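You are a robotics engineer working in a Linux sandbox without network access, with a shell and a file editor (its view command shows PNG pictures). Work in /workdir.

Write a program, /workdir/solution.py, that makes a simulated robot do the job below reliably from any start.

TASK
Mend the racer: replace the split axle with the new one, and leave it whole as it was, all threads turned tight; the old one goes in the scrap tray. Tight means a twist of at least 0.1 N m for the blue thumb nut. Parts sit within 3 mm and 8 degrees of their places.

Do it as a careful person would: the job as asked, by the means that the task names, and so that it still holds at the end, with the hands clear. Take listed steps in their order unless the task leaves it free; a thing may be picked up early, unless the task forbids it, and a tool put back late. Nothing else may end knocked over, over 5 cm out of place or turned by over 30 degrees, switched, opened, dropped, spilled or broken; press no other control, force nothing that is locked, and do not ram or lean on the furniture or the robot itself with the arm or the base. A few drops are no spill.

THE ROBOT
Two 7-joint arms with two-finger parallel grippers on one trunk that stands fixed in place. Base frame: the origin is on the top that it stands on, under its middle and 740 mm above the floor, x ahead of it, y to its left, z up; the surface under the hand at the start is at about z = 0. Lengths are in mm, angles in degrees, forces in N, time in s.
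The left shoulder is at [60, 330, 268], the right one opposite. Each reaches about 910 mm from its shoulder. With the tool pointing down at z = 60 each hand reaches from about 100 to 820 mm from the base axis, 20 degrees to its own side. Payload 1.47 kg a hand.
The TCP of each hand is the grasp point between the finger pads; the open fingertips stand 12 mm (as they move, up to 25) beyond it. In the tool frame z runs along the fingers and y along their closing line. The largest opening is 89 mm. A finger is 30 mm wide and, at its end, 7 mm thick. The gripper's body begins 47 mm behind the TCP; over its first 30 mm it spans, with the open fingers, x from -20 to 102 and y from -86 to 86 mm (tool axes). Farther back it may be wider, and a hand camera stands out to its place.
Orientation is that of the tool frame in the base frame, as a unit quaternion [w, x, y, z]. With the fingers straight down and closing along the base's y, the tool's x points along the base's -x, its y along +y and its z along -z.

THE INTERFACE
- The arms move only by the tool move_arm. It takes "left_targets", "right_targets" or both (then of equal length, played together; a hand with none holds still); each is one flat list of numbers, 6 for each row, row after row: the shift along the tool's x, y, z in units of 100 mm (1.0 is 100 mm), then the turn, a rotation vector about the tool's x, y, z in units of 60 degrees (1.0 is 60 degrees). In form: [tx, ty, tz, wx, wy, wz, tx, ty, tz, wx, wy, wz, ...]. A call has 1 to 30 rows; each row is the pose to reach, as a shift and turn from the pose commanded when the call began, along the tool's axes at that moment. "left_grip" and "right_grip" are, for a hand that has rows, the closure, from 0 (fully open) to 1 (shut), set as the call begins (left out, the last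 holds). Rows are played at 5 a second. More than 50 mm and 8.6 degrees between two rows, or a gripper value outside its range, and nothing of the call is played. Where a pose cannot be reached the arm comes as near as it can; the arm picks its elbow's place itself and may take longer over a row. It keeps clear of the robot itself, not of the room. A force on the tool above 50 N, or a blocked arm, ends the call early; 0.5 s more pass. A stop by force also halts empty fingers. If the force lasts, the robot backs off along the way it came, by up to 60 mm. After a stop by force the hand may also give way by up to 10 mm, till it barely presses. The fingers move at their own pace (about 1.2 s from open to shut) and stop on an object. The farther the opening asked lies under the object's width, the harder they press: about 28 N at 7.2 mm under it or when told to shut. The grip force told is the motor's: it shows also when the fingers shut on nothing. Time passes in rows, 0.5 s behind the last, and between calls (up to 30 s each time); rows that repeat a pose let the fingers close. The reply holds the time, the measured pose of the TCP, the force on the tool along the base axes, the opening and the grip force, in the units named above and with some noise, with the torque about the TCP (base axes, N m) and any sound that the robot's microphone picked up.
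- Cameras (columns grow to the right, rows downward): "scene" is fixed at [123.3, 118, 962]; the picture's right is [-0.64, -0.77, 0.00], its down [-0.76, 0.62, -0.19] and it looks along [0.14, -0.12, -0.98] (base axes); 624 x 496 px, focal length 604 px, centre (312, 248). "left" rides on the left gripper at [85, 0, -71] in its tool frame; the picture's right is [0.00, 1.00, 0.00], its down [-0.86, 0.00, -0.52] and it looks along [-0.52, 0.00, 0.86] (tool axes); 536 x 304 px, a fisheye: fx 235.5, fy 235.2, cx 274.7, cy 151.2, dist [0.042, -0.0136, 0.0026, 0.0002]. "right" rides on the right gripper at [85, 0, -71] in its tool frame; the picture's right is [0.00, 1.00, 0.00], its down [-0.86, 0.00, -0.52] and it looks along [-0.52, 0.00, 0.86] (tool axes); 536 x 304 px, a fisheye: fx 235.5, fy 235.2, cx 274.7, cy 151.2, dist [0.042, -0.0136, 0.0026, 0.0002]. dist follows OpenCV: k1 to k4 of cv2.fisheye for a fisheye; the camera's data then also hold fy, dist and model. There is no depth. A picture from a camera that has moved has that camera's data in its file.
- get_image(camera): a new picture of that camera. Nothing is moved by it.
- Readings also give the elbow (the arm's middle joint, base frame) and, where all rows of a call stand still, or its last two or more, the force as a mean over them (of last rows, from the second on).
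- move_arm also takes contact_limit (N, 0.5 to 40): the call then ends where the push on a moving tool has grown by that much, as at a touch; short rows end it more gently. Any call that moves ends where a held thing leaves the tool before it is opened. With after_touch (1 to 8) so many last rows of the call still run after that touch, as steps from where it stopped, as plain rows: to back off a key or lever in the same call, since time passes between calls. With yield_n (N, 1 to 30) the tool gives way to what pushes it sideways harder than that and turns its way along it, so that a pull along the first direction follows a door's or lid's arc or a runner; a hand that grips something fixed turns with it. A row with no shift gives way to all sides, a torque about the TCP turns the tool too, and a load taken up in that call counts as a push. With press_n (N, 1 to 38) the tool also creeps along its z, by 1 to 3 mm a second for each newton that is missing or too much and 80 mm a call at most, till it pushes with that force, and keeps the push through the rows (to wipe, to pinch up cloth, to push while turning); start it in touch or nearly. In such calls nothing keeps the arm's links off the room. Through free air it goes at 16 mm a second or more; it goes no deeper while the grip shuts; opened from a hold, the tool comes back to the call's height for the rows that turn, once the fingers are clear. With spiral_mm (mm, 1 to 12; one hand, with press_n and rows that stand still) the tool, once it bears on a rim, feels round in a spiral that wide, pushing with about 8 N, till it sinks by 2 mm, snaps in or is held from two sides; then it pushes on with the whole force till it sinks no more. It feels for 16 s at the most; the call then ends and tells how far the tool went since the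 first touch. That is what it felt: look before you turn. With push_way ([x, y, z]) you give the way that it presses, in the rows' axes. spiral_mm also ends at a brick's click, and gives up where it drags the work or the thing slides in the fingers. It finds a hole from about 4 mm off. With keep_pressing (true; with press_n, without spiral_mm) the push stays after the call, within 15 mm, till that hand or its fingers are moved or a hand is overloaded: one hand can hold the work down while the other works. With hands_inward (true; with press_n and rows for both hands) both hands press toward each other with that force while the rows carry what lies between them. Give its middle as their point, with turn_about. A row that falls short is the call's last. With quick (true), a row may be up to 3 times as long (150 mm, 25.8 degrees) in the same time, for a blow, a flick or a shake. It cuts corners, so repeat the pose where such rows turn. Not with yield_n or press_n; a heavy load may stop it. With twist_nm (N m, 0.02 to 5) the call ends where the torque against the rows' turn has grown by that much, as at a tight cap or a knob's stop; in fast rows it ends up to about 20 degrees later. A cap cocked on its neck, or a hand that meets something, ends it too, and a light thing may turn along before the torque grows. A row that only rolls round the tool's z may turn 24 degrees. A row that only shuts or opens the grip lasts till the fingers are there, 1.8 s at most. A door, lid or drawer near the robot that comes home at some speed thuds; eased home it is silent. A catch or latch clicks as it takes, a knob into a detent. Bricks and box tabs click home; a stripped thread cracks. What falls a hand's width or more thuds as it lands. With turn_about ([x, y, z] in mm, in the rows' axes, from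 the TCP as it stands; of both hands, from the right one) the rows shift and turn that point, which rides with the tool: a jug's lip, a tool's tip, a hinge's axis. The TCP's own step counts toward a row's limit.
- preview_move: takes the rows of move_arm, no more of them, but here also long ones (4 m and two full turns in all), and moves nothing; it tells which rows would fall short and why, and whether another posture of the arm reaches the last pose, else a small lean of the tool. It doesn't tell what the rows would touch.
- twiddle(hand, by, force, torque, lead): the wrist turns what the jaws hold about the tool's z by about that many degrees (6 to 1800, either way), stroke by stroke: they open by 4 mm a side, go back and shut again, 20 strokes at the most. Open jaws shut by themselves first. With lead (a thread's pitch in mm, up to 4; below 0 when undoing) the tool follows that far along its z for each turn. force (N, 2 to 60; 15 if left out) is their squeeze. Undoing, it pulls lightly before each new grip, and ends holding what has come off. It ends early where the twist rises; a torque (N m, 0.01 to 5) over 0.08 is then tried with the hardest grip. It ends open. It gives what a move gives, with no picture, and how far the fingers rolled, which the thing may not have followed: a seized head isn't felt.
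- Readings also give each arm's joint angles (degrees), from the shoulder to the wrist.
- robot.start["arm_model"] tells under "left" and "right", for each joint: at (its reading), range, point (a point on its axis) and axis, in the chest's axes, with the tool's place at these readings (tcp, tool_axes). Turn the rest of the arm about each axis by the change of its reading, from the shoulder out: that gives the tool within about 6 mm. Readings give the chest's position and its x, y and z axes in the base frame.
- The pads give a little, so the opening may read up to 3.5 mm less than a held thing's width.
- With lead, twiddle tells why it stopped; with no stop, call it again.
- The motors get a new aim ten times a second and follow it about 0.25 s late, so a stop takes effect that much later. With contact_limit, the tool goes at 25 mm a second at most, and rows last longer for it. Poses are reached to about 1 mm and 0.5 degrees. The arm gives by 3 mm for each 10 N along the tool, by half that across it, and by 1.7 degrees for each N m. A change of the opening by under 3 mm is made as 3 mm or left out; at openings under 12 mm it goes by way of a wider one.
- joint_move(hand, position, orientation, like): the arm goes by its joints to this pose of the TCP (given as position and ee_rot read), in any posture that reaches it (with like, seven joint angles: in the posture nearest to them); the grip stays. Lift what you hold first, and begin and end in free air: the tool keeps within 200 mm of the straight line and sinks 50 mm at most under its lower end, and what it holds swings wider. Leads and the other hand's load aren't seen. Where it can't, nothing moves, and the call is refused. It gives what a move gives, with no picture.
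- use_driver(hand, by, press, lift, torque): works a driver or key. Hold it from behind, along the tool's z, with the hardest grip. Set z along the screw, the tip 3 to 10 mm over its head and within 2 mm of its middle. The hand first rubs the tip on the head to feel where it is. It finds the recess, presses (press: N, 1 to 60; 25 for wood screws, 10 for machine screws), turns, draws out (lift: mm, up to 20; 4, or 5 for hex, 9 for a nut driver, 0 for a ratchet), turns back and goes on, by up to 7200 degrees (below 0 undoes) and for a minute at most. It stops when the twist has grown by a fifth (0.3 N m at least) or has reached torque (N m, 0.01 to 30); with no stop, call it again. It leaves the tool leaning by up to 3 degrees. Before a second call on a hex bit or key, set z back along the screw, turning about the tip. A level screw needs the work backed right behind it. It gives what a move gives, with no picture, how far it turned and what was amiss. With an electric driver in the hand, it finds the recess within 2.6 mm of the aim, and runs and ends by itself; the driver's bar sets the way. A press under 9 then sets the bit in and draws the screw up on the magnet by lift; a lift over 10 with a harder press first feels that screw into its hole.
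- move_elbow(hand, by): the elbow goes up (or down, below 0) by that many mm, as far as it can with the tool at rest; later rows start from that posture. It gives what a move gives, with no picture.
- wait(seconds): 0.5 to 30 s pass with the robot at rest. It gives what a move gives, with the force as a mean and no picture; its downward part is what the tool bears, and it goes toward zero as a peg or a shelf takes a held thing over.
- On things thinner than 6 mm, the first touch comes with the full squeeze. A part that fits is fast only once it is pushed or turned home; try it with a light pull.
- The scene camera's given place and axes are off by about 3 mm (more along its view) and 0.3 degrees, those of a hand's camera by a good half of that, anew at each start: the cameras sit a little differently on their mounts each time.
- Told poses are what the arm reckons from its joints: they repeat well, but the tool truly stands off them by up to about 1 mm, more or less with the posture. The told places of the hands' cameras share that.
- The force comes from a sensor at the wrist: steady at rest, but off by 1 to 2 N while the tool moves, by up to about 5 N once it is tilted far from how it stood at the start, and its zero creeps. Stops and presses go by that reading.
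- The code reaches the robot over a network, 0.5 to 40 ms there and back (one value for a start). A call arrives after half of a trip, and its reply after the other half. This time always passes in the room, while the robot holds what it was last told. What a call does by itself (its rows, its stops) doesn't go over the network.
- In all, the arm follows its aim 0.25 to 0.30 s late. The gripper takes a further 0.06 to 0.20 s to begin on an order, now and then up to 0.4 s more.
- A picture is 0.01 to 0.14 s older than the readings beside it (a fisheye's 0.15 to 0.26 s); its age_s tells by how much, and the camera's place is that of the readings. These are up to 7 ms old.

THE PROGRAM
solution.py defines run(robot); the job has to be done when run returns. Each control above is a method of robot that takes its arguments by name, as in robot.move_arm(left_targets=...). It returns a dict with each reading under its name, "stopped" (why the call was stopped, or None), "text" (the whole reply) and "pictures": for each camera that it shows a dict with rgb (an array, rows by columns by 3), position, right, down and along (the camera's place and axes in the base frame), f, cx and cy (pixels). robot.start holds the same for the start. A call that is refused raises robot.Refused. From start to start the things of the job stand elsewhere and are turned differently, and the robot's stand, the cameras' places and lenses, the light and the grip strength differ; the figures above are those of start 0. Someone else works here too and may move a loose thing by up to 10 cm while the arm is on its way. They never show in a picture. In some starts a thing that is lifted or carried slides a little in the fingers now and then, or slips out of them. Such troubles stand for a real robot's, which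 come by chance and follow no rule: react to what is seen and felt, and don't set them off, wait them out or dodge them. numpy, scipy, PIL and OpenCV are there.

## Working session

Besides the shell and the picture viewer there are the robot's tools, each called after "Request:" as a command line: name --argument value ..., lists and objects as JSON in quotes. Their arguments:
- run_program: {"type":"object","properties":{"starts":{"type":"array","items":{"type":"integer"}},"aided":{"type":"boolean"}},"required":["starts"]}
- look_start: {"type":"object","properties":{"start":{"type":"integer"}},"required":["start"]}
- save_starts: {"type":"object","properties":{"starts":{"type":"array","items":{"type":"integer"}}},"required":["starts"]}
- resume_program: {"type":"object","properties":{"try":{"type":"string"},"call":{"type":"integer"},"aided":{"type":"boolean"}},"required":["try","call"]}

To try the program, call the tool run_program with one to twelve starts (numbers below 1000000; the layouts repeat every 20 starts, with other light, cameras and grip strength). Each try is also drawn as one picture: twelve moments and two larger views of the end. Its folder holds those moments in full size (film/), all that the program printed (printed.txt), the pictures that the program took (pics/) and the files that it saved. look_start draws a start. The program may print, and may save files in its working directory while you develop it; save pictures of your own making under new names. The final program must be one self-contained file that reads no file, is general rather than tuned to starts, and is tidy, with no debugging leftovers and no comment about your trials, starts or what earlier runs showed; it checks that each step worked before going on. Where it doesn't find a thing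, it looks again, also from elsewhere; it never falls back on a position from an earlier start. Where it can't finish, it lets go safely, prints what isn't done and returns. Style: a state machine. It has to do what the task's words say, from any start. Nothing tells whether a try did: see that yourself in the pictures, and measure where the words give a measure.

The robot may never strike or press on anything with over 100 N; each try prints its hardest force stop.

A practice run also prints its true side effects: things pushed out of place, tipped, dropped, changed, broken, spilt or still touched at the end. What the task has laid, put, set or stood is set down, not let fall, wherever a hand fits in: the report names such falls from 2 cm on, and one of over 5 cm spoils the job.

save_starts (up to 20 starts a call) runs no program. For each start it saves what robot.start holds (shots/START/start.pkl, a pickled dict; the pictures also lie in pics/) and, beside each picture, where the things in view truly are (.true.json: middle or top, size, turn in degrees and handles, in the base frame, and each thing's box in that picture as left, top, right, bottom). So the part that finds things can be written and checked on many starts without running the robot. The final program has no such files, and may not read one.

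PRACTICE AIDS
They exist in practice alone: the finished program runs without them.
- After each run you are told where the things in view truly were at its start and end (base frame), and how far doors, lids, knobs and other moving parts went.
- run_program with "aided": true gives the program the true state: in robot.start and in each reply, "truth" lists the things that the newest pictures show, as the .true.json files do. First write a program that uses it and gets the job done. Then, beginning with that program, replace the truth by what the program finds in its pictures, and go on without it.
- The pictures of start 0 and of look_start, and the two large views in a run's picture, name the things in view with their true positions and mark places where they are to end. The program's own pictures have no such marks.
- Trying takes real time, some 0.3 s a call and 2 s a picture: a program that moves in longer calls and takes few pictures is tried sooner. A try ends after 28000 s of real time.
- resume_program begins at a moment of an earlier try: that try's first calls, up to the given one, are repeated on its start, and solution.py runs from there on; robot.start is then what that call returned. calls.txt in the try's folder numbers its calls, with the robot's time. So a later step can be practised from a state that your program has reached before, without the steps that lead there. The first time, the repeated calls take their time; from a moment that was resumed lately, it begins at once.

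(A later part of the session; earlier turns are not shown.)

View /workdir/runs/015_start3/film.png

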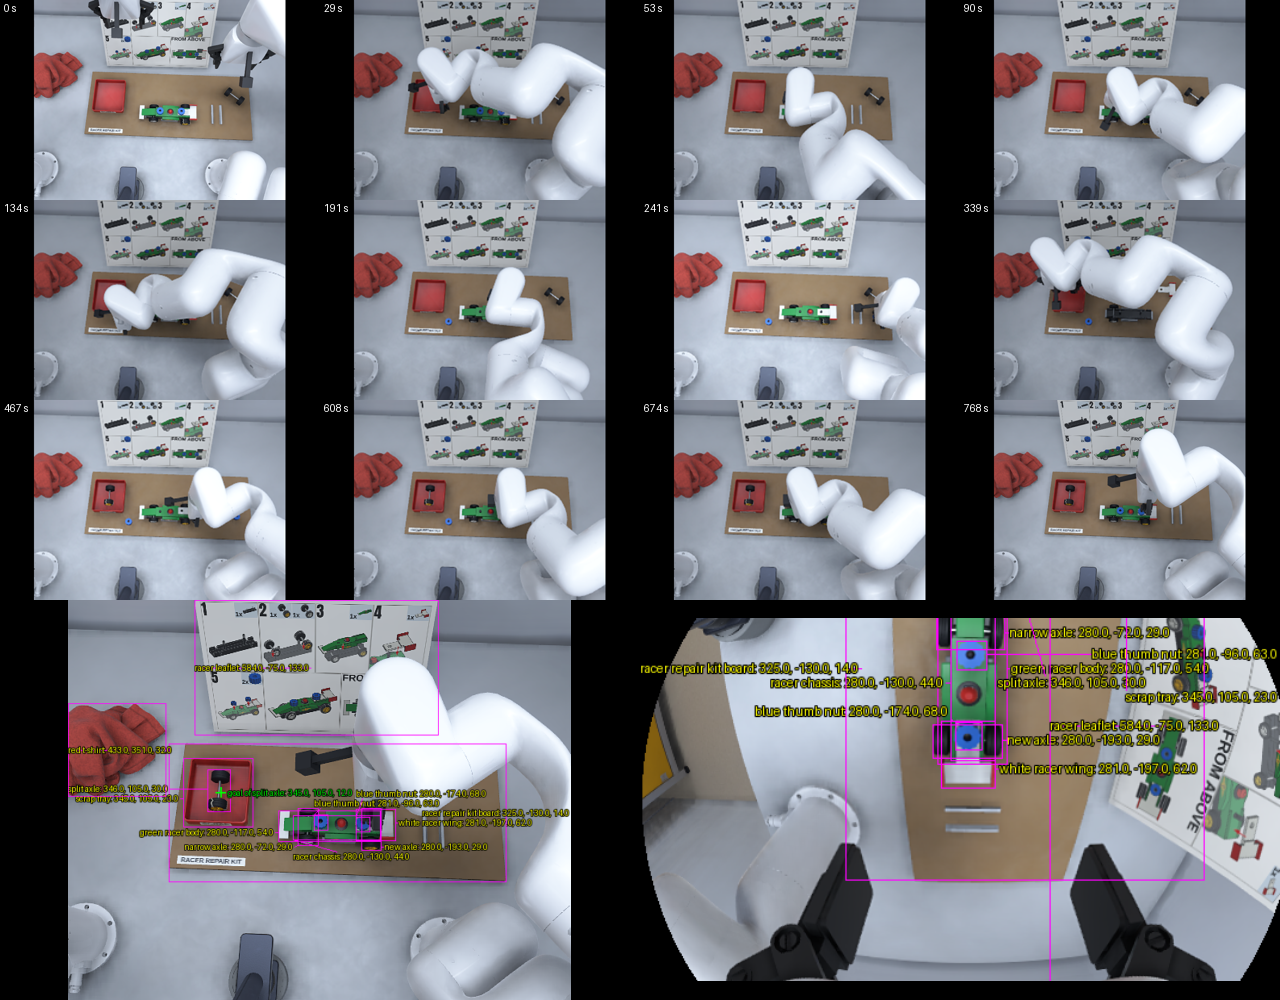

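Request:
run_program --starts '[20,21,22,4,27,10,31,34,36,37,38,39]' --aided true

```text
start 20: the program ran to its end; ended at 802 s after 456 calls; force stops 0; side effects: none; picture: runs/016_start20/film.png
truly, at the start (base frame, mm): narrow axle middle [280.0, 28.0, 29.0], turned -90.0 degrees; new axle middle [324.0, -290.0, 26.0], turned -57.0 degrees; green racer body middle [280.0, -16.0, 54.0], turned -90.0 degrees; white racer wing middle [280.0, -96.0, 62.0], turned -90.0 degrees; blue thumb nut middle [280.0, 4.0, 63.0], turned -90.0 degrees; blue thumb nut middle [280.0, -74.0, 68.0], turned -90.0 degrees; split axle middle [280.0, -92.0, 29.0], turned -90.0 degrees; scrap tray top [345.0, 205.0, 12.0], turned -90.0 degrees; scrap tray middle [345.0, 205.0, 23.0], turned -90.0 degrees; racer leaflet middle [601.0, -99.0, 133.0], turned -95.0 degrees; racer chassis middle [280.0, -30.0, 44.0], turned -90.0 degrees; racer repair kit board middle [325.0, -30.0, 14.0], turned -90.0 degrees; red t-shirt middle [433.0, 451.0, 32.0], its own corners (two of the hem, then the upper outer ends) [[354.0, 447.0, 1.0], [426.0, 456.0, 1.0], [482.0, 353.0, 1.0], [378.0, 528.0, 1.0]], the middle of its top edge [516.0, 430.0, 5.0], 20% lying open
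truly, at the end (base frame, mm): narrow axle middle [282.0, 28.0, 29.0], turned -91.0 degrees; new axle middle [280.0, -92.0, 29.0], turned 88.0 degrees; green racer body middle [280.0, -17.0, 54.0], turned -90.0 degrees; white racer wing middle [280.0, -96.0, 62.0], turned -89.0 degrees; blue thumb nut middle [281.0, 4.0, 63.0], turned 179.0 degrees; blue thumb nut middle [280.0, -74.0, 68.0], turned 44.0 degrees; split axle middle [346.0, 206.0, 30.0], turned -90.0 degrees; scrap tray top [345.0, 205.0, 12.0], turned -90.0 degrees; racer chassis middle [280.0, -30.0, 44.0], turned -91.0 degrees; racer repair kit board middle [325.0, -30.0, 14.0], turned -90.0 degrees; red t-shirt middle [433.0, 451.0, 32.0], its own corners (two of the hem, then the upper outer ends) [[354.0, 447.0, 1.0], [426.0, 456.0, 1.0], [482.0, 353.0, 1.0], [378.0, 528.0, 1.0]], the middle of its top edge [516.0, 430.0, 5.0], 20% lying open; racer leaflet middle [601.0, -99.0, 133.0], turned -95.0 degrees; scrap tray middle [345.0, 205.0, 23.0], turned -90.0 degrees; blue plug middle [187.0, 662.0, 6.0], turned -90.0 degrees
802.1 ('The racer has its new axle and is whole again, its nuts ar

start 21: the program ran to its end; ended at 776 s after 446 calls; force stops 0; side effects: none; picture: runs/016_start21/film.png
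truly, at the start (base frame, mm): narrow axle middle [230.0, -22.0, 29.0], turned -90.0 degrees; new axle middle [243.0, -323.0, 26.0], turned -139.0 degrees; green racer body middle [230.0, -66.0, 54.0], turned -90.0 degrees; white racer wing middle [230.0, -146.0, 62.0], turned -90.0 degrees; blue thumb nut middle [230.0, -46.0, 63.0], turned -90.0 degrees; blue thumb nut middle [230.0, -124.0, 68.0], turned -90.0 degrees; split axle middle [230.0, -142.0, 29.0], turned -90.0 degrees; scrap tray top [295.0, 155.0, 12.0], turned -90.0 degrees; scrap tray middle [295.0, 155.0, 23.0], turned -90.0 degrees; racer leaflet middle [548.0, -94.0, 133.0], turned -93.0 degrees; racer chassis middle [230.0, -80.0, 44.0], turned -90.0 degrees; racer repair kit board middle [275.0, -80.0, 14.0], turned -90.0 degrees; red t-shirt middle [383.0, 401.0, 32.0], its own corners (two of the hem, then the upper outer ends) [[304.0, 397.0, 1.0], [376.0, 406.0, 1.0], [432.0, 303.0, 1.0], [328.0, 478.0, 1.0]], the middle of its top edge [466.0, 380.0, 5.0], 20% lying open
truly, at the end (base frame, mm): narrow axle middle [232.0, -22.0, 29.0], turned -91.0 degrees; new axle middle [230.0, -141.0, 29.0], turned -91.0 degrees; green racer body middle [231.0, -67.0, 54.0], turned -90.0 degrees; white racer wing middle [230.0, -147.0, 62.0], turned -91.0 degrees; blue thumb nut middle [231.0, -46.0, 63.0], turned 96.0 degrees; blue thumb nut middle [230.0, -124.0, 68.0], turned -38.0 degrees; split axle middle [293.0, 165.0, 30.0], turned 0.0 degrees; scrap tray top [295.0, 159.0, 12.0], turned -90.0 degrees; racer chassis middle [230.0, -80.0, 44.0], turned -91.0 degrees; racer repair kit board middle [275.0, -80.0, 14.0], turned -90.0 degrees; red t-shirt middle [383.0, 401.0, 32.0], its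 own corners (two of the hem, then the upper outer ends) [[304.0, 397.0, 1.0], [376.0, 406.0, 1.0], [432.0, 303.0, 1.0], [328.0, 478.0, 1.0]], the middle of its top edge [466.0, 380.0, 5.0], 20% lying open; racer leaflet middle [548.0, -94.0, 133.0], turned -93.0 degrees; scrap tray middle [295.0, 159.0, 23.0], turned -90.0 degrees; blue plug middle [137.0, 612.0, 6.0], turned -90.0 degrees
775.7 ('The racer has its new axle and is whole again, its nuts ar

start 22: the program ran to its end; ended at 783 s after 447 calls; force stops 0; side effects: none; picture: runs/016_start22/film.png
truly, at the start (base frame, mm): narrow axle middle [230.0, -122.0, 29.0], turned -90.0 degrees; new axle middle [299.0, -420.0, 26.0], turned 49.0 degrees; green racer body middle [230.0, -166.0, 54.0], turned -90.0 degrees; white racer wing middle [230.0, -246.0, 62.0], turned -90.0 degrees; blue thumb nut middle [230.0, -146.0, 63.0], turned -90.0 degrees; blue thumb nut middle [230.0, -224.0, 68.0], turned -90.0 degrees; split axle middle [230.0, -242.0, 29.0], turned -90.0 degrees; scrap tray top [295.0, 55.0, 12.0], turned -90.0 degrees; scrap tray middle [295.0, 55.0, 23.0], turned -90.0 degrees; racer leaflet middle [555.0, -197.0, 133.0], turned -87.0 degrees; racer chassis middle [230.0, -180.0, 44.0], turned -90.0 degrees; racer repair kit board middle [275.0, -180.0, 14.0], turned -90.0 degrees
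truly, at the end (base frame, mm): narrow axle middle [231.0, -123.0, 29.0], turned -90.0 degrees; new axle middle [231.0, -243.0, 29.0], turned 89.0 degrees; green racer body middle [231.0, -168.0, 54.0], turned -91.0 degrees; white racer wing middle [230.0, -247.0, 62.0], turned -91.0 degrees; blue thumb nut middle [231.0, -146.0, 63.0], turned -53.0 degrees; blue thumb nut middle [230.0, -224.0, 68.0], turned 149.0 degrees; split axle middle [297.0, 54.0, 30.0], turned -90.0 degrees; scrap tray top [295.0, 55.0, 12.0], turned -90.0 degrees; racer chassis middle [230.0, -180.0, 44.0], turned -91.0 degrees; racer repair kit board middle [275.0, -180.0, 14.0], turned -90.0 degrees; racer leaflet middle [555.0, -197.0, 133.0], turned -87.0 degrees; scrap tray middle [295.0, 55.0, 23.0], turned -90.0 degrees; red t-shirt middle [383.0, 301.0, 32.0], its own corners (two of the hem, then the upper outer ends) [[304.0, 297.0, 1.0], [376.0, 306.0, 1.0], [432.0, 203.0, 1.0], [328.0, 378.0, 1.0]], the middle of its top edge [466.0, 280.0, 5.0], 20% lying open; blue plug middle [137.0, 512.0, 6.0], turned -90.0 degrees; blue plug middle [137.0, 558.0, 6.0], turned -90.0 degrees; green plug middle [140.0, 622.0, 6.0], turned -90.0 degrees
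783.4 ('The racer has its new axle and is whole again, its nuts ar

start 4: the program ran to its end; ended at 1205 s after 717 calls; force stops 2, the hardest at 57 N; side effects: none; picture: runs/016_start4/film.png
truly, at the start (base frame, mm): narrow axle middle [230.0, -22.0, 29.0], turned -90.0 degrees; new axle middle [267.0, -354.0, 26.0], turned 171.0 degrees; green racer body middle [230.0, -66.0, 54.0], turned -90.0 degrees; white racer wing middle [230.0, -146.0, 62.0], turned -90.0 degrees; blue thumb nut middle [230.0, -46.0, 63.0], turned -90.0 degrees; blue thumb nut middle [230.0, -124.0, 68.0], turned -90.0 degrees; split axle middle [230.0, -142.0, 29.0], turned -90.0 degrees; scrap tray top [295.0, 155.0, 12.0], turned -90.0 degrees; scrap tray middle [295.0, 155.0, 23.0], turned -90.0 degrees; racer leaflet middle [540.0, -62.0, 133.0], turned -84.0 degrees; racer chassis middle [230.0, -80.0, 44.0], turned -90.0 degrees; racer repair kit board middle [275.0, -80.0, 14.0], turned -90.0 degrees; red t-shirt middle [383.0, 401.0, 32.0], its own corners (two of the hem, then the upper outer ends) [[304.0, 397.0, 1.0], [376.0, 406.0, 1.0], [432.0, 303.0, 1.0], [328.0, 478.0, 1.0]], the middle of its top edge [466.0, 380.0, 5.0], 20% lying open
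truly, at the end (base frame, mm): narrow axle middle [143.0, 2.0, 29.0], turned -78.0 degrees; new axle middle [244.0, -315.0, 26.0], turned -178.0 degrees; green racer body middle [152.0, -41.0, 54.0], turned -78.0 degrees; white racer wing middle [243.0, -111.0, 16.0], turned 102.0 degrees; blue thumb nut middle [98.0, 90.0, 15.0], turned 19.0 degrees; blue thumb nut middle [305.0, -265.0, 15.0], turned -114.0 degrees; split axle middle [167.0, -116.0, 29.0], turned -78.0 degrees; scrap tray top [172.0, 189.0, 12.0], turned -78.0 degrees; racer chassis middle [155.0, -55.0, 44.0], turned -78.0 degrees; racer repair kit board middle [199.0, -45.0, 14.0], turned -78.0 degrees; red t-shirt middle [383.0, 401.0, 32.0], its own corners (two of the hem, then the upper outer ends) [[304.0, 397.0, 1.0], [376.0, 406.0, 1.0], [432.0, 303.0, 1.0], [328.0, 478.0, 1.0]], the middle of its top edge [466.0, 380.0, 5.0], 20% lying open; scrap tray middle [172.0, 189.0, 23.0], turned -78.0 degrees; racer leaflet middle [542.0, -62.0, 133.0], turned -84.0 degrees; blue plug middle [137.0, 612.0, 6.0], turned -90.0 degrees
1201.4 ('Not done:', 'the new axle is not on the racer; the front n

start 27: the program ran to its end; ended at 778 s after 457 calls; force stops 0; side effects: none; picture: runs/016_start27/film.png
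truly, at the start (base frame, mm): narrow axle middle [230.0, -22.0, 29.0], turned -90.0 degrees; new axle middle [228.0, -359.0, 26.0], turned -138.0 degrees; green racer body middle [230.0, -66.0, 54.0], turned -90.0 degrees; white racer wing middle [230.0, -146.0, 62.0], turned -90.0 degrees; blue thumb nut middle [230.0, -46.0, 63.0], turned -90.0 degrees; blue thumb nut middle [230.0, -124.0, 68.0], turned -90.0 degrees; split axle middle [230.0, -142.0, 29.0], turned -90.0 degrees; scrap tray top [295.0, 155.0, 12.0], turned -90.0 degrees; scrap tray middle [295.0, 155.0, 23.0], turned -90.0 degrees; racer leaflet middle [546.0, -42.0, 133.0], turned -86.0 degrees; red t-shirt middle [383.0, 401.0, 32.0], its own corners (two of the hem, then the upper outer ends) [[304.0, 397.0, 1.0], [376.0, 406.0, 1.0], [432.0, 303.0, 1.0], [328.0, 478.0, 1.0]], the middle of its top edge [466.0, 380.0, 5.0], 20% lying open; racer chassis middle [230.0, -80.0, 44.0], turned -90.0 degrees; racer repair kit board middle [275.0, -80.0, 14.0], turned -90.0 degrees
truly, at the end (base frame, mm): narrow axle middle [230.0, -22.0, 29.0], turned -90.0 degrees; new axle middle [230.0, -143.0, 29.0], turned -90.0 degrees; green racer body middle [230.0, -67.0, 54.0], turned -91.0 degrees; white racer wing middle [229.0, -147.0, 62.0], turned -91.0 degrees; blue thumb nut middle [231.0, -46.0, 63.0], turned 94.0 degrees; blue thumb nut middle [230.0, -124.0, 68.0], turned -55.0 degrees; split axle middle [297.0, 154.0, 30.0], turned -90.0 degrees; scrap tray top [295.0, 155.0, 12.0], turned -90.0 degrees; racer chassis middle [230.0, -80.0, 44.0], turned -91.0 degrees; racer repair kit board middle [275.0, -80.0, 14.0], turned -90.0 degrees; red t-shirt middle [383.0, 401.0, 32.0],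 its own corners (two of the hem, then the upper outer ends) [[304.0, 397.0, 1.0], [376.0, 406.0, 1.0], [432.0, 303.0, 1.0], [328.0, 478.0, 1.0]], the middle of its top edge [466.0, 380.0, 5.0], 20% lying open; racer leaflet middle [546.0, -42.0, 133.0], turned -86.0 degrees; scrap tray middle [295.0, 155.0, 23.0], turned -90.0 degrees
777.6 ('The racer has its new axle and is whole again, its nuts ar

start 10: the program ran to its end; ended at 850 s after 484 calls; force stops 0; side effects: none; picture: runs/016_start10/film.png
truly, at the start (base frame, mm): narrow axle middle [230.0, -22.0, 29.0], turned -90.0 degrees; new axle middle [283.0, -352.0, 26.0], turned -121.0 degrees; green racer body middle [230.0, -66.0, 54.0], turned -90.0 degrees; white racer wing middle [230.0, -146.0, 62.0], turned -90.0 degrees; blue thumb nut middle [230.0, -46.0, 63.0], turned -90.0 degrees; blue thumb nut middle [230.0, -124.0, 68.0], turned -90.0 degrees; split axle middle [230.0, -142.0, 29.0], turned -90.0 degrees; scrap tray top [295.0, 155.0, 12.0], turned -90.0 degrees; racer leaflet middle [547.0, -43.0, 133.0], turned -91.0 degrees; scrap tray middle [295.0, 155.0, 23.0], turned -90.0 degrees; racer repair kit board middle [275.0, -80.0, 14.0], turned -90.0 degrees; racer chassis middle [230.0, -80.0, 44.0], turned -90.0 degrees; red t-shirt middle [383.0, 401.0, 32.0], its own corners (two of the hem, then the upper outer ends) [[304.0, 397.0, 1.0], [376.0, 406.0, 1.0], [432.0, 303.0, 1.0], [328.0, 478.0, 1.0]], the middle of its top edge [466.0, 380.0, 5.0], 20% lying open
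truly, at the end (base frame, mm): narrow axle middle [230.0, -22.0, 29.0], turned -92.0 degrees; new axle middle [228.0, -142.0, 29.0], turned -91.0 degrees; green racer body middle [230.0, -66.0, 54.0], turned -91.0 degrees; white racer wing middle [228.0, -146.0, 62.0], turned -91.0 degrees; blue thumb nut middle [230.0, -46.0, 63.0], turned 114.0 degrees; blue thumb nut middle [229.0, -124.0, 68.0], turned -161.0 degrees; split axle middle [296.0, 155.0, 30.0], turned -91.0 degrees; scrap tray top [295.0, 155.0, 12.0], turned -90.0 degrees; racer chassis middle [230.0, -80.0, 44.0], turned -91.0 degrees; racer repair kit board middle [275.0, -80.0, 14.0], turned -90.0 degrees; red t-shirt middle [383.0, 401.0, 32.0], its own corners (two of the hem, then the upper outer ends) [[304.0, 397.0, 1.0], [376.0, 406.0, 1.0], [432.0, 303.0, 1.0], [328.0, 478.0, 1.0]], the middle of its top edge [466.0, 380.0, 5.0], 20% lying open; racer leaflet middle [547.0, -43.0, 133.0], turned -91.0 degrees; scrap tray middle [295.0, 155.0, 23.0], turned -90.0 degrees; blue plug middle [137.0, 612.0, 6.0], turned -90.0 degrees
849.5 ('The racer has its new axle and is whole again, its nuts ar

start 31: the program ran to its end; ended at 793 s after 458 calls; force stops 0; side effects: none; picture: runs/016_start31/film.png
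truly, at the start (base frame, mm): narrow axle middle [230.0, -22.0, 29.0], turned -90.0 degrees; new axle middle [220.0, -295.0, 26.0], turned -4.0 degrees; green racer body middle [230.0, -66.0, 54.0], turned -90.0 degrees; white racer wing middle [230.0, -146.0, 62.0], turned -90.0 degrees; blue thumb nut middle [230.0, -46.0, 63.0], turned -90.0 degrees; blue thumb nut middle [230.0, -124.0, 68.0], turned -90.0 degrees; split axle middle [230.0, -142.0, 29.0], turned -90.0 degrees; scrap tray top [295.0, 155.0, 12.0], turned -90.0 degrees; racer leaflet middle [552.0, -73.0, 133.0], turned -91.0 degrees; scrap tray middle [295.0, 155.0, 23.0], turned -90.0 degrees; red t-shirt middle [383.0, 401.0, 32.0], its own corners (two of the hem, then the upper outer ends) [[304.0, 397.0, 1.0], [376.0, 406.0, 1.0], [432.0, 303.0, 1.0], [328.0, 478.0, 1.0]], the middle of its top edge [466.0, 380.0, 5.0], 20% lying open; racer chassis middle [230.0, -80.0, 44.0], turned -90.0 degrees; racer repair kit board middle [275.0, -80.0, 14.0], turned -90.0 degrees
truly, at the end (base frame, mm): narrow axle middle [230.0, -22.0, 29.0], turned -90.0 degrees; new axle middle [231.0, -142.0, 29.0], turned 91.0 degrees; green racer body middle [231.0, -67.0, 54.0], turned -91.0 degrees; white racer wing middle [230.0, -147.0, 62.0], turned -90.0 degrees; blue thumb nut middle [231.0, -46.0, 63.0], turned 93.0 degrees; blue thumb nut middle [230.0, -124.0, 68.0], turned -48.0 degrees; split axle middle [296.0, 154.0, 30.0], turned -90.0 degrees; scrap tray top [295.0, 155.0, 12.0], turned -90.0 degrees; racer chassis middle [230.0, -80.0, 44.0], turned -91.0 degrees; racer repair kit board middle [275.0, -80.0, 14.0], turned -90.0 degrees; red t-shirt middle [383.0, 401.0, 32.0], its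 own corners (two of the hem, then the upper outer ends) [[304.0, 397.0, 1.0], [376.0, 406.0, 1.0], [432.0, 303.0, 1.0], [328.0, 478.0, 1.0]], the middle of its top edge [466.0, 380.0, 5.0], 20% lying open; racer leaflet middle [552.0, -73.0, 133.0], turned -91.0 degrees; scrap tray middle [295.0, 155.0, 23.0], turned -90.0 degrees
792.9 ('The racer has its new axle and is whole again, its nuts ar

start 34: the program ran to its end; ended at 741 s after 433 calls; force stops 0; side effects: none; picture: runs/016_start34/film.png
truly, at the start (base frame, mm): narrow axle middle [230.0, -22.0, 29.0], turned -90.0 degrees; new axle middle [240.0, -265.0, 26.0], turned -90.0 degrees; green racer body middle [230.0, -66.0, 54.0], turned -90.0 degrees; white racer wing middle [230.0, -146.0, 62.0], turned -90.0 degrees; blue thumb nut middle [230.0, -46.0, 63.0], turned -90.0 degrees; blue thumb nut middle [230.0, -124.0, 68.0], turned -90.0 degrees; split axle middle [230.0, -142.0, 29.0], turned -90.0 degrees; scrap tray top [295.0, 155.0, 12.0], turned -90.0 degrees; scrap tray middle [295.0, 155.0, 23.0], turned -90.0 degrees; racer leaflet middle [524.0, -144.0, 133.0], turned -90.0 degrees; racer chassis middle [230.0, -80.0, 44.0], turned -90.0 degrees; racer repair kit board middle [275.0, -80.0, 14.0], turned -90.0 degrees; red t-shirt middle [383.0, 401.0, 32.0], its own corners (two of the hem, then the upper outer ends) [[304.0, 397.0, 1.0], [376.0, 406.0, 1.0], [432.0, 303.0, 1.0], [328.0, 478.0, 1.0]], the middle of its top edge [466.0, 380.0, 5.0], 20% lying open
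truly, at the end (base frame, mm): narrow axle middle [231.0, -22.0, 29.0], turned -91.0 degrees; new axle middle [230.0, -142.0, 29.0], turned -91.0 degrees; green racer body middle [230.0, -67.0, 54.0], turned -90.0 degrees; white racer wing middle [230.0, -147.0, 62.0], turned -91.0 degrees; blue thumb nut middle [231.0, -46.0, 63.0], turned 135.0 degrees; blue thumb nut middle [230.0, -124.0, 68.0], turned -122.0 degrees; split axle middle [292.0, 165.0, 30.0], turned 0.0 degrees; scrap tray top [295.0, 159.0, 12.0], turned -90.0 degrees; racer chassis middle [230.0, -80.0, 44.0], turned -91.0 degrees; racer repair kit board middle [275.0, -80.0, 14.0], turned -90.0 degrees; racer leaflet middle [524.0, -144.0, 133.0], turned -90.0 degrees; red t-shirt middle [383.0, 401.0, 32.0], its own corners (two of the hem, then the upper outer ends) [[304.0, 397.0, 1.0], [376.0, 406.0, 1.0], [432.0, 303.0, 1.0], [328.0, 478.0, 1.0]], the middle of its top edge [466.0, 380.0, 5.0], 20% lying open; scrap tray middle [295.0, 159.0, 23.0], turned -90.0 degrees; blue plug middle [137.0, 612.0, 6.0], turned -90.0 degrees
740.7 ('The racer has its new axle and is whole again, its nuts ar

start 36: the program ran to its end; ended at 849 s after 504 calls; force stops 0; side effects: none; picture: runs/016_start36/film.png
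truly, at the start (base frame, mm): narrow axle middle [230.0, -72.0, 29.0], turned -90.0 degrees; new axle middle [236.0, -411.0, 26.0], turned -146.0 degrees; green racer body middle [230.0, -116.0, 54.0], turned -90.0 degrees; white racer wing middle [230.0, -196.0, 62.0], turned -90.0 degrees; blue thumb nut middle [230.0, -96.0, 63.0], turned -90.0 degrees; blue thumb nut middle [230.0, -174.0, 68.0], turned -90.0 degrees; split axle middle [230.0, -192.0, 29.0], turned -90.0 degrees; scrap tray top [295.0, 105.0, 12.0], turned -90.0 degrees; racer leaflet middle [545.0, -43.0, 133.0], turned -91.0 degrees; scrap tray middle [295.0, 105.0, 23.0], turned -90.0 degrees; racer repair kit board middle [275.0, -130.0, 14.0], turned -90.0 degrees; racer chassis middle [230.0, -130.0, 44.0], turned -90.0 degrees; red t-shirt middle [383.0, 351.0, 32.0], its own corners (two of the hem, then the upper outer ends) [[304.0, 347.0, 1.0], [376.0, 356.0, 1.0], [432.0, 253.0, 1.0], [328.0, 428.0, 1.0]], the middle of its top edge [466.0, 330.0, 5.0], 20% lying open
truly, at the end (base frame, mm): narrow axle middle [230.0, -72.0, 29.0], turned -91.0 degrees; new axle middle [229.0, -192.0, 29.0], turned -91.0 degrees; green racer body middle [230.0, -117.0, 54.0], turned -91.0 degrees; white racer wing middle [229.0, -197.0, 62.0], turned -91.0 degrees; blue thumb nut middle [231.0, -96.0, 63.0], turned 1.0 degrees; blue thumb nut middle [230.0, -174.0, 68.0], turned 142.0 degrees; split axle middle [296.0, 105.0, 30.0], turned -90.0 degrees; scrap tray top [295.0, 105.0, 12.0], turned -90.0 degrees; racer chassis middle [230.0, -130.0, 44.0], turned -91.0 degrees; racer repair kit board middle [275.0, -130.0, 14.0], turned -90.0 degrees; red t-shirt middle [383.0, 351.0, 32.0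], its own corners (two of the hem, then the upper outer ends) [[304.0, 347.0, 1.0], [376.0, 356.0, 1.0], [432.0, 253.0, 1.0], [328.0, 428.0, 1.0]], the middle of its top edge [466.0, 330.0, 5.0], 20% lying open; scrap tray middle [295.0, 105.0, 23.0], turned -90.0 degrees; racer leaflet middle [545.0, -43.0, 133.0], turned -91.0 degrees
849.1 ('The racer has its new axle and is whole again, its nuts ar

start 37: the program ran to its end; ended at 800 s after 454 calls; force stops 0; side effects: none; picture: runs/016_start37/film.png
truly, at the start (base frame, mm): narrow axle middle [230.0, -22.0, 29.0], turned -90.0 degrees; new axle middle [268.0, -361.0, 26.0], turned 45.0 degrees; green racer body middle [230.0, -66.0, 54.0], turned -90.0 degrees; white racer wing middle [230.0, -146.0, 62.0], turned -90.0 degrees; blue thumb nut middle [230.0, -46.0, 63.0], turned -90.0 degrees; blue thumb nut middle [230.0, -124.0, 68.0], turned -90.0 degrees; split axle middle [230.0, -142.0, 29.0], turned -90.0 degrees; scrap tray top [295.0, 155.0, 12.0], turned -90.0 degrees; scrap tray middle [295.0, 155.0, 23.0], turned -90.0 degrees; racer leaflet middle [548.0, -74.0, 133.0], turned -86.0 degrees; racer chassis middle [230.0, -80.0, 44.0], turned -90.0 degrees; racer repair kit board middle [275.0, -80.0, 14.0], turned -90.0 degrees; red t-shirt middle [383.0, 401.0, 32.0], its own corners (two of the hem, then the upper outer ends) [[304.0, 397.0, 1.0], [376.0, 406.0, 1.0], [432.0, 303.0, 1.0], [328.0, 478.0, 1.0]], the middle of its top edge [466.0, 380.0, 5.0], 20% lying open
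truly, at the end (base frame, mm): narrow axle middle [232.0, -23.0, 29.0], turned -91.0 degrees; new axle middle [229.0, -143.0, 29.0], turned 90.0 degrees; green racer body middle [230.0, -67.0, 54.0], turned -91.0 degrees; white racer wing middle [229.0, -147.0, 62.0], turned -91.0 degrees; blue thumb nut middle [231.0, -46.0, 63.0], turned 95.0 degrees; blue thumb nut middle [230.0, -124.0, 68.0], turned -39.0 degrees; split axle middle [296.0, 155.0, 30.0], turned -91.0 degrees; scrap tray top [295.0, 155.0, 12.0], turned -90.0 degrees; racer chassis middle [230.0, -80.0, 44.0], turned -91.0 degrees; racer repair kit board middle [275.0, -80.0, 14.0], turned -90.0 degrees; red t-shirt middle [383.0, 401.0, 32.0], its own corners (two of the hem, then the upper outer ends) [[304.0, 397.0, 1.0], [376.0, 406.0, 1.0], [432.0, 303.0, 1.0], [328.0, 478.0, 1.0]], the middle of its top edge [466.0, 380.0, 5.0], 20% lying open; racer leaflet middle [548.0, -74.0, 133.0], turned -86.0 degrees; scrap tray middle [295.0, 155.0, 23.0], turned -90.0 degrees; blue plug middle [137.0, 612.0, 6.0], turned -90.0 degrees
799.9 ('The racer has its new axle and is whole again, its nuts ar

start 38: the program ran to its end; ended at 780 s after 443 calls; force stops 0; side effects: none; picture: runs/016_start38/film.png
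truly, at the start (base frame, mm): narrow axle middle [230.0, -22.0, 29.0], turned -90.0 degrees; new axle middle [301.0, -341.0, 26.0], turned 20.0 degrees; green racer body middle [230.0, -66.0, 54.0], turned -90.0 degrees; white racer wing middle [230.0, -146.0, 62.0], turned -90.0 degrees; blue thumb nut middle [230.0, -46.0, 63.0], turned -90.0 degrees; blue thumb nut middle [230.0, -124.0, 68.0], turned -90.0 degrees; split axle middle [230.0, -142.0, 29.0], turned -90.0 degrees; scrap tray top [295.0, 155.0, 12.0], turned -90.0 degrees; racer leaflet middle [547.0, -2.0, 133.0], turned -88.0 degrees; scrap tray middle [295.0, 155.0, 23.0], turned -90.0 degrees; racer repair kit board middle [275.0, -80.0, 14.0], turned -90.0 degrees; racer chassis middle [230.0, -80.0, 44.0], turned -90.0 degrees; red t-shirt middle [383.0, 401.0, 32.0], its own corners (two of the hem, then the upper outer ends) [[304.0, 397.0, 1.0], [376.0, 406.0, 1.0], [432.0, 303.0, 1.0], [328.0, 478.0, 1.0]], the middle of its top edge [466.0, 380.0, 5.0], 20% lying open
truly, at the end (base frame, mm): narrow axle middle [231.0, -22.0, 29.0], turned -90.0 degrees; new axle middle [231.0, -143.0, 29.0], turned 90.0 degrees; green racer body middle [230.0, -67.0, 54.0], turned -91.0 degrees; white racer wing middle [229.0, -148.0, 62.0], turned -90.0 degrees; blue thumb nut middle [231.0, -46.0, 63.0], turned 88.0 degrees; blue thumb nut middle [230.0, -124.0, 68.0], turned -59.0 degrees; split axle middle [291.0, 161.0, 30.0], turned -1.0 degrees; scrap tray top [295.0, 158.0, 12.0], turned -90.0 degrees; racer chassis middle [230.0, -80.0, 44.0], turned -91.0 degrees; racer repair kit board middle [275.0, -80.0, 14.0], turned -90.0 degrees; red t-shirt middle [383.0, 401.0, 32.0], its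 own corners (two of the hem, then the upper outer ends) [[304.0, 397.0, 1.0], [376.0, 406.0, 1.0], [432.0, 303.0, 1.0], [328.0, 478.0, 1.0]], the middle of its top edge [466.0, 380.0, 5.0], 20% lying open; racer leaflet middle [547.0, -2.0, 133.0], turned -88.0 degrees; scrap tray middle [295.0, 158.0, 23.0], turned -90.0 degrees
779.8 ('The racer has its new axle and is whole again, its nuts ar

start 39: the program ran to its end; ended at 778 s after 449 calls; force stops 0; side effects: none; picture: runs/016_start39/film.png
truly, at the start (base frame, mm): narrow axle middle [230.0, -22.0, 29.0], turned -90.0 degrees; new axle middle [240.0, -265.0, 26.0], turned -90.0 degrees; green racer body middle [230.0, -66.0, 54.0], turned -90.0 degrees; white racer wing middle [230.0, -146.0, 62.0], turned -90.0 degrees; blue thumb nut middle [230.0, -46.0, 63.0], turned -90.0 degrees; blue thumb nut middle [230.0, -124.0, 68.0], turned -90.0 degrees; split axle middle [230.0, -142.0, 29.0], turned -90.0 degrees; scrap tray top [295.0, 155.0, 12.0], turned -90.0 degrees; racer leaflet middle [541.0, -149.0, 133.0], turned -84.0 degrees; racer chassis middle [230.0, -80.0, 44.0], turned -90.0 degrees; racer repair kit board middle [275.0, -80.0, 14.0], turned -90.0 degrees; scrap tray middle [295.0, 155.0, 23.0], turned -90.0 degrees
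truly, at the end (base frame, mm): narrow axle middle [232.0, -21.0, 29.0], turned -90.0 degrees; new axle middle [231.0, -141.0, 29.0], turned -90.0 degrees; green racer body middle [231.0, -66.0, 54.0], turned -91.0 degrees; white racer wing middle [230.0, -145.0, 62.0], turned -91.0 degrees; blue thumb nut middle [231.0, -45.0, 63.0], turned 146.0 degrees; blue thumb nut middle [230.0, -123.0, 68.0], turned -14.0 degrees; split axle middle [293.0, 165.0, 30.0], turned 1.0 degrees; scrap tray top [295.0, 160.0, 12.0], turned -90.0 degrees; racer chassis middle [230.0, -79.0, 44.0], turned -91.0 degrees; racer repair kit board middle [275.0, -79.0, 14.0], turned -90.0 degrees; red t-shirt middle [383.0, 401.0, 32.0], its own corners (two of the hem, then the upper outer ends) [[304.0, 397.0, 1.0], [376.0, 406.0, 1.0], [432.0, 303.0, 1.0], [328.0, 478.0, 1.0]], the middle of its top edge [466.0, 380.0, 5.0], 20% lying open; racer leaflet middle [541.0, -149.0, 133.0], turned -84.0 degrees; scrap tray middle [295.0, 160.0, 23.0], turned -90.0 degrees
777.6 ('The racer has its new axle and is whole again, its nuts ar
```

```bash
cd /workdir; for d in runs/016_*; do echo $d; grep -E "PRINT|HUNT" $d/log.txt | grep -v "The racer has" | cut -c1-190; done; grep -E "STATE" runs/016_start4/log.txt | sed -n 18,80p
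```

```text
runs/016_start10
    HUNT new axle [10, 11, 12] [283.3, -352.0, 24.9] h59 t52 agree 1.00 true [([283.0, -352.0, 26.0], -121.0, 0)]
    HUNT new axle [13, 14, 15] [283.3, -352.1, 25.8] h58 t49 agree 0.96 true [([283.0, -352.0, 26.0], -121.0, 0)]
    HUNT new axle [35, 36, 37] [283.1, -352.0, 24.7] h59 t63 agree 0.99 true [([283.0, -352.0, 26.0], -121.0, 0)]
    HUNT new axle [38, 39, 40] [283.2, -352.1, 25.8] h-122 t63 agree 0.97 true [([283.0, -352.0, 26.0], -121.0, 0)]
runs/016_start20
runs/016_start21
    HUNT new axle [8, 9, 10] [243.0, -322.3, 25.3] h42 t42 agree 0.98 true [([243.0, -323.0, 26.0], -139.0, 0)]
    HUNT new axle [11, 12, 13] [243.3, -323.1, 25.2] h-139 t59 agree 0.95 true [([243.0, -323.0, 26.0], -139.0, 0)]
    HUNT new axle [33, 34, 35] [243.4, -322.9, 24.7] h42 t59 agree 0.98 true [([243.0, -323.0, 26.0], -139.0, 0)]
    HUNT new axle [36, 37, 38] [243.3, -323.2, 25.4] h-139 t70 agree 0.95 true [([243.0, -323.0, 26.0], -139.0, 0)]
runs/016_start22
    HUNT new axle [9, 10, 11] [299.3, -419.8, 25.0] h49 t52 agree 0.96 true [([299.0, -420.0, 26.0], 49.0, 0)]
    HUNT new axle [12, 13, 14] [299.6, -420.1, 25.2] h48 t48 agree 0.97 true [([299.0, -420.0, 26.0], 49.0, 0)]
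    HUNT new axle [34, 35, 36] [299.7, -419.8, 25.2] h49 t50 agree 0.98 true [([299.0, -420.0, 26.0], 49.0, 0)]
    HUNT new axle [37, 38, 39] [299.4, -419.8, 25.8] h-131 t44 agree 0.96 true [([299.0, -420.0, 26.0], 49.0, 0)]
runs/016_start27
    HUNT new axle [9, 10, 11] [228.0, -358.7, 25.6] h42 t47 agree 0.99 true [([228.0, -359.0, 26.0], -138.0, 0)]
    HUNT new axle [12, 13, 14] [227.9, -358.9, 25.7] h-138 t62 agree 0.97 true [([228.0, -359.0, 26.0], -138.0, 0)]
    HUNT new axle [34, 35, 36] [227.9, -359.0, 25.7] h42 t55 agree 0.99 true [([228.0, -359.0, 26.0], -138.0, 0)]
    HUNT new axle [37, 38, 39] [228.0, -358.9, 25.7] h41 t52 agree 0.96 true [([228.0, -359.0, 26.0], -138.0, 0)]
runs/016_start31
    HUNT new axle [9, 10, 11] [220.4, -295.1, 25.5] h176 t37 agree 0.93 true [([220.0, -295.0, 26.0], -4.0, 0)]
    HUNT new axle [12, 13, 14] [220.2, -295.0, 25.9] h-4 t136 agree 0.91 true [([220.0, -295.0, 26.0], -4.0, 0)]
    HUNT new axle [34, 35, 36] [220.2, -294.9, 25.4] h177 t43 agree 0.91 true [([220.0, -295.0, 26.0], -4.0, 0)]
    HUNT new axle [37, 38, 39] [220.3, -294.7, 25.9] h176 t46 agree 0.91 true [([220.0, -295.0, 26.0], -4.0, 0)]
runs/016_start34
runs/016_start36
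    HUNT new axle [9, 10, 11] [236.2, -411.3, 24.3] h34 t49 agree 0.98 true [([236.0, -411.0, 26.0], -146.0, 0)]
    HUNT new axle [12, 13, 14] [236.4, -411.3, 25.9] h-146 t29 agree 0.96 true [([236.0, -411.0, 26.0], -146.0, 0)]
    HUNT new axle [34, 35, 36] [236.3, -411.1, 24.4] h-147 t55 agree 0.99 true [([236.0, -411.0, 26.0], -146.0, 0)]
    HUNT new axle [37, 38, 39] [236.3, -411.3, 25.4] h-146 t55 agree 0.97 true [([236.0, -411.0, 26.0], -146.0, 0)]
runs/016_start37
    HUNT new axle [10, 11, 12] [268.5, -360.8, 24.8] h45 t51 agree 0.98 true [([268.0, -361.0, 26.0], 45.0, 0)]
    HUNT new axle [13, 14, 15] [268.2, -361.0, 25.3] h-139 t92 agree 0.97 true [([268.0, -361.0, 26.0], 45.0, 0)]
    HUNT new axle [35, 36, 37] [268.4, -360.7, 24.8] h45 t53 agree 0.99 true [([268.0, -361.0, 26.0], 45.0, 0)]
    HUNT new axle [38, 39, 40] [268.3, -360.8, 25.5] h-135 t18 agree 0.97 true [([268.0, -361.0, 26.0], 45.0, 0)]
runs/016_start38
    HUNT new axle [8, 9, 10] [301.6, -341.1, 24.3] h-160 t40 agree 0.99 true [([301.0, -341.0, 26.0], 20.0, 0)]
    HUNT new axle [11, 12, 13] [301.5, -341.0, 25.4] h-160 t70 agree 0.96 true [([301.0, -341.0, 26.0], 20.0, 0)]
    HUNT new axle [33, 34, 35] [301.7, -340.8, 24.1] h20 t53 agree 0.98 true [([301.0, -341.0, 26.0], 20.0, 0)]
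    HUNT new axle [36, 37, 38] [302.0, -341.0, 25.6] h-160 t71 agree 0.96 true [([301.0, -341.0, 26.0], 20.0, 0)]
runs/016_start39
runs/016_start4
    HUNT new axle [8, 9, 10] [267.2, -354.1, 24.9] h171 t50 agree 0.99 true [([267.0, -354.0, 26.0], 171.0, 0)]
    HUNT new axle [11, 12, 13] [267.3, -354.0, 25.1] h-10 t65 agree 0.94 true [([267.0, -354.0, 26.0], 171.0, 0)]
PRINT lay_aside: the wing did not come to rest where it should
    HUNT wing [23, 24, 25] [334.6, -233.5, 10.9] h91 t173 agree 0.95 true [([335.0, -234.0, 16.0], -89.0, 0)]
    HUNT wing [26, 27, 28] [334.3, -233.7, 12.4] h91 t173 agree 0.96 true [([335.0, -234.0, 16.0], -89.0, 0)]
    HUNT wing [31, 32, 33] [334.6, -233.5, 11.1] h91 t173 agree 0.95 true [([335.0, -234.0, 16.0], -89.0, 0)]
    HUNT wing [34, 35, 36] [334.5, -233.4, 12.8] h91 t173 agree 0.95 true [([335.0, -234.0, 16.0], -89.0, 0)]
    HUNT wing [37, 38, 39] [338.3, -291.0, 16.6] h85 t161 agree 0.97 true [([338.0, -290.0, 21.0], -95.0, 12)]
    HUNT wing [40, 41, 42] [338.3, -290.6, 17.6] h85 t162 agree 0.95 true [([338.0, -290.0, 21.0], -95.0, 12)]
    HUNT wing [45, 46, 47] [338.1, -290.8, 17.1] h85 t161 agree 0.95 true [([338.0, -290.0, 21.0], -95.0, 12)]
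    HUNT wing [48, 49, 50] [338.4, -290.7, 17.8] h85 t162 agree 0.95 true [([338.0, -290.0, 21.0], -95.0, 12)]
    HUNT wing [51, 52, 53] [340.8, -207.4, 43.0] h-17 t90 agree 0.87 true [([341.0, -207.0, 44.0], -86.0, 90)]
    HUNT wing [54, 55, 56] [340.7, -207.5, 43.6] h173 t90 agree 0.93 true [([341.0, -207.0, 44.0], -86.0, 90)]
    HUNT wing [59, 60, 61] [340.8, -207.6, 43.6] h52 t90 agree 0.89 true [([341.0, -207.0, 44.0], -86.0, 90)]
    HUNT wing [62, 63, 64] [340.8, -207.8, 43.8] h154 t90 agree 0.92 true [([341.0, -207.0, 44.0], -86.0, 90)]
    HUNT wing [65, 66, 67] [341.1, -235.2, 11.6] h91 t173 agree 0.95 true [([341.0, -235.0, 16.0], -89.0, 0)]
    HUNT wing [68, 69, 70] [340.9, -235.2, 12.6] h91 t173 agree 0.96 true [([341.0, -235.0, 16.0], -89.0, 0)]
    HUNT wing [73, 74, 75] [340.7, -235.3, 10.8] h91 t172 agree 0.94 true [([341.0, -235.0, 16.0], -89.0, 0)]
    HUNT wing [76, 77, 78] [341.0, -235.3, 12.8] h91 t174 agree 0.95 true [([341.0, -235.0, 16.0], -89.0, 0)]
PRINT lay_aside: the arm was stopped on its way
    HUNT wing [79, 80, 81] [359.6, -250.3, 41.7] h5 t90 agree 0.75 true [([359.0, -250.0, 42.0], -176.0, 90)]
    HUNT wing [82, 83, 84] [359.5, -250.1, 42.6] h6 t90 agree 0.81 true [([359.0, -250.0, 42.0], -176.0, 90)]
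PRINT inspect: the racer is not where it was
    HUNT wing [95, 96, 97] [359.6, -250.1, 43.3] h-1 t90 agree 0.74 true [([359.0, -250.0, 42.0], -176.0, 90)]
    HUNT wing [98, 99, 100] [359.5, -250.1, 42.6] h1 t90 agree 0.75 true [([359.0, -250.0, 42.0], -176.0, 90)]
PRINT lay_aside: the arm was stopped on its way
    HUNT wing [101, 102, 103] [305.0, -187.8, 13.4] h107 t174 agree 0.94 true [([305.0, -188.0, 16.0], -74.0, 0)]
    HUNT wing [104, 105, 106] [304.9, -187.8, 13.0] h106 t173 agree 0.96 true [([305.0, -188.0, 16.0], -74.0, 0)]
PRINT inspect: the racer is not where it was
    HUNT wing [117, 118, 119] [305.3, -188.0, 12.3] h107 t173 agree 0.94 true [([305.0, -188.0, 16.0], -74.0, 0)]
    HUNT wing [120, 121, 122] [304.9, -188.1, 12.6] h106 t173 agree 0.95 true [([305.0, -188.0, 16.0], -74.0, 0)]
    HUNT wing [123, 124, 125] [260.3, -129.7, 12.2] h101 t173 agree 0.95 true [([260.0, -130.0, 16.0], -79.0, 0)]
    HUNT wing [126, 127, 128] [259.7, -130.2, 12.5] h101 t174 agree 0.96 true [([260.0, -130.0, 16.0], -79.0, 0)]
    HUNT wing [131, 132, 133] [259.6, -130.2, 12.1] h101 t173 agree 0.94 true [([260.0, -130.0, 16.0], -79.0, 0)]
    HUNT wing [134, 135, 136] [259.6, -130.4, 13.0] h101 t174 agree 0.95 true [([260.0, -130.0, 16.0], -79.0, 0)]
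    HUNT wing [137, 138, 139] [256.6, -183.8, 13.2] h-79 t169 agree 0.96 true [([256.0, -183.0, 14.0], 102.0, 168)]
    HUNT wing [140, 141, 142] [256.3, -183.5, 14.2] h-79 t169 agree 0.98 true [([256.0, -183.0, 14.0], 102.0, 168)]
    HUNT wing [145, 146, 147] [256.3, -183.6, 13.7] h-79 t169 agree 0.96 true [([256.0, -183.0, 14.0], 102.0, 168)]
    HUNT wing [148, 149, 150] [256.5, -183.6, 14.2] h-79 t169 agree 0.97 true [([256.0, -183.0, 14.0], 102.0, 168)]
    HUNT wing [151, 152, 153] [243.4, -111.5, 15.9] h-79 t179 agree 0.91 true [([243.0, -111.0, 16.0], 102.0, 180)]
    HUNT wing [154, 155, 156] [242.9, -111.5, 15.8] h-79 t179 agree 0.97 true [([243.0, -111.0, 16.0], 102.0, 180)]
    HUNT wing [159, 160, 161] [242.8, -111.9, 16.2] h-79 t179 agree 0.94 true [([243.0, -111.0, 16.0], 102.0, 180)]
    HUNT wing [162, 163, 164] [242.9, -111.9, 15.5] h-79 t179 agree 0.97 true [([243.0, -111.0, 16.0], 102.0, 180)]
PRINT grasp: the fingers met something on their way to the wing
    HUNT wing [165, 166, 167] [243.0, -112.0, 15.5] h-79 t179 agree 0.96 true [([243.0, -111.0, 16.0], 102.0, 180)]
    HUNT wing [168, 169, 170] [243.1, -111.6, 16.1] h-79 t180 agree 0.98 true [([243.0, -111.0, 16.0], 102.0, 180)]
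PRINT Not done: the new axle is not on the racer; the front nut is not on the racer; the rear nut is not on the racer; the wing is not on the racer; the front nut is not tight; the rear nut 
STATE grasp wing board 295.2 # 162
STATE lift wing board 302.7 # 166
STATE lay_aside wing board 304.5 # 167
STATE recover wing board 309.9 # 172
STATE inspect wing board 337.1 # 188
STATE choose wing board 345.7 # 192
STATE grasp wing board 345.7 # 192
STATE lift wing board 380.0 # 219
STATE lay_aside wing board 381.8 # 220
STATE inspect wing board 416.9 # 243
STATE choose wing board 426.0 # 247
STATE grasp wing board 426.0 # 247
STATE lift wing board 461.0 # 276
STATE lay_aside wing board 462.8 # 277
STATE inspect wing board 499.2 # 300
STATE choose wing board 512.1 # 306
STATE grasp wing board 512.1 # 306
STATE lift wing board 553.1 # 337
STATE lay_aside wing board 554.9 # 338
STATE inspect wing board 589.5 # 360
STATE choose wing board 597.8 # 364
STATE grasp wing board 597.8 # 364
STATE lift wing board 636.4 # 393
STATE lay_aside wing board 638.2 # 394
STATE recover wing board 653.1 # 402
STATE inspect wing board 682.2 # 418
STATE recover wing board 697.5 # 423
STATE make_room wing board 702.9 # 427
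STATE find_racer wing board 709.3 # 431
STATE inspect wing board 725.2 # 442
STATE choose wing board 738.0 # 447
STATE grasp wing board 738.0 # 447
STATE lift wing board 774.3 # 466
STATE lay_aside wing board 775.9 # 467
STATE recover wing board 793.1 # 476
STATE inspect wing board 822.7 # 492
STATE recover wing board 836.0 # 497
STATE make_room wing board 841.4 # 501
STATE find_racer wing board 848.0 # 505
STATE inspect wing board 864.3 # 516
STATE choose wing board 877.6 # 521
STATE grasp wing board 877.6 # 521
STATE lift wing board 912.3 # 546
STATE lay_aside wing board 913.9 # 547
STATE inspect wing board 949.7 # 569
STATE choose wing board 958.5 # 573
STATE grasp wing board 958.5 # 573
STATE lift wing board 997.9 # 597
STATE lay_aside wing board 999.6 # 598
STATE inspect wing board 1036.2 # 623
STATE choose wing board 1049.9 # 628
STATE grasp wing board 1049.9 # 628
STATE lift wing board 1083.8 # 648
STATE lay_aside wing board 1085.4 # 649
STATE inspect wing board 1122.1 # 671
STATE choose wing board 1130.7 # 675
STATE grasp wing board 1130.7 # 675
STATE recover wing board 1162.1 # 693
STATE inspect wing board 1189.3 # 709
STATE choose wing board 1201.4 # 715
STATE give_up wing board 1201.4 # 715
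```

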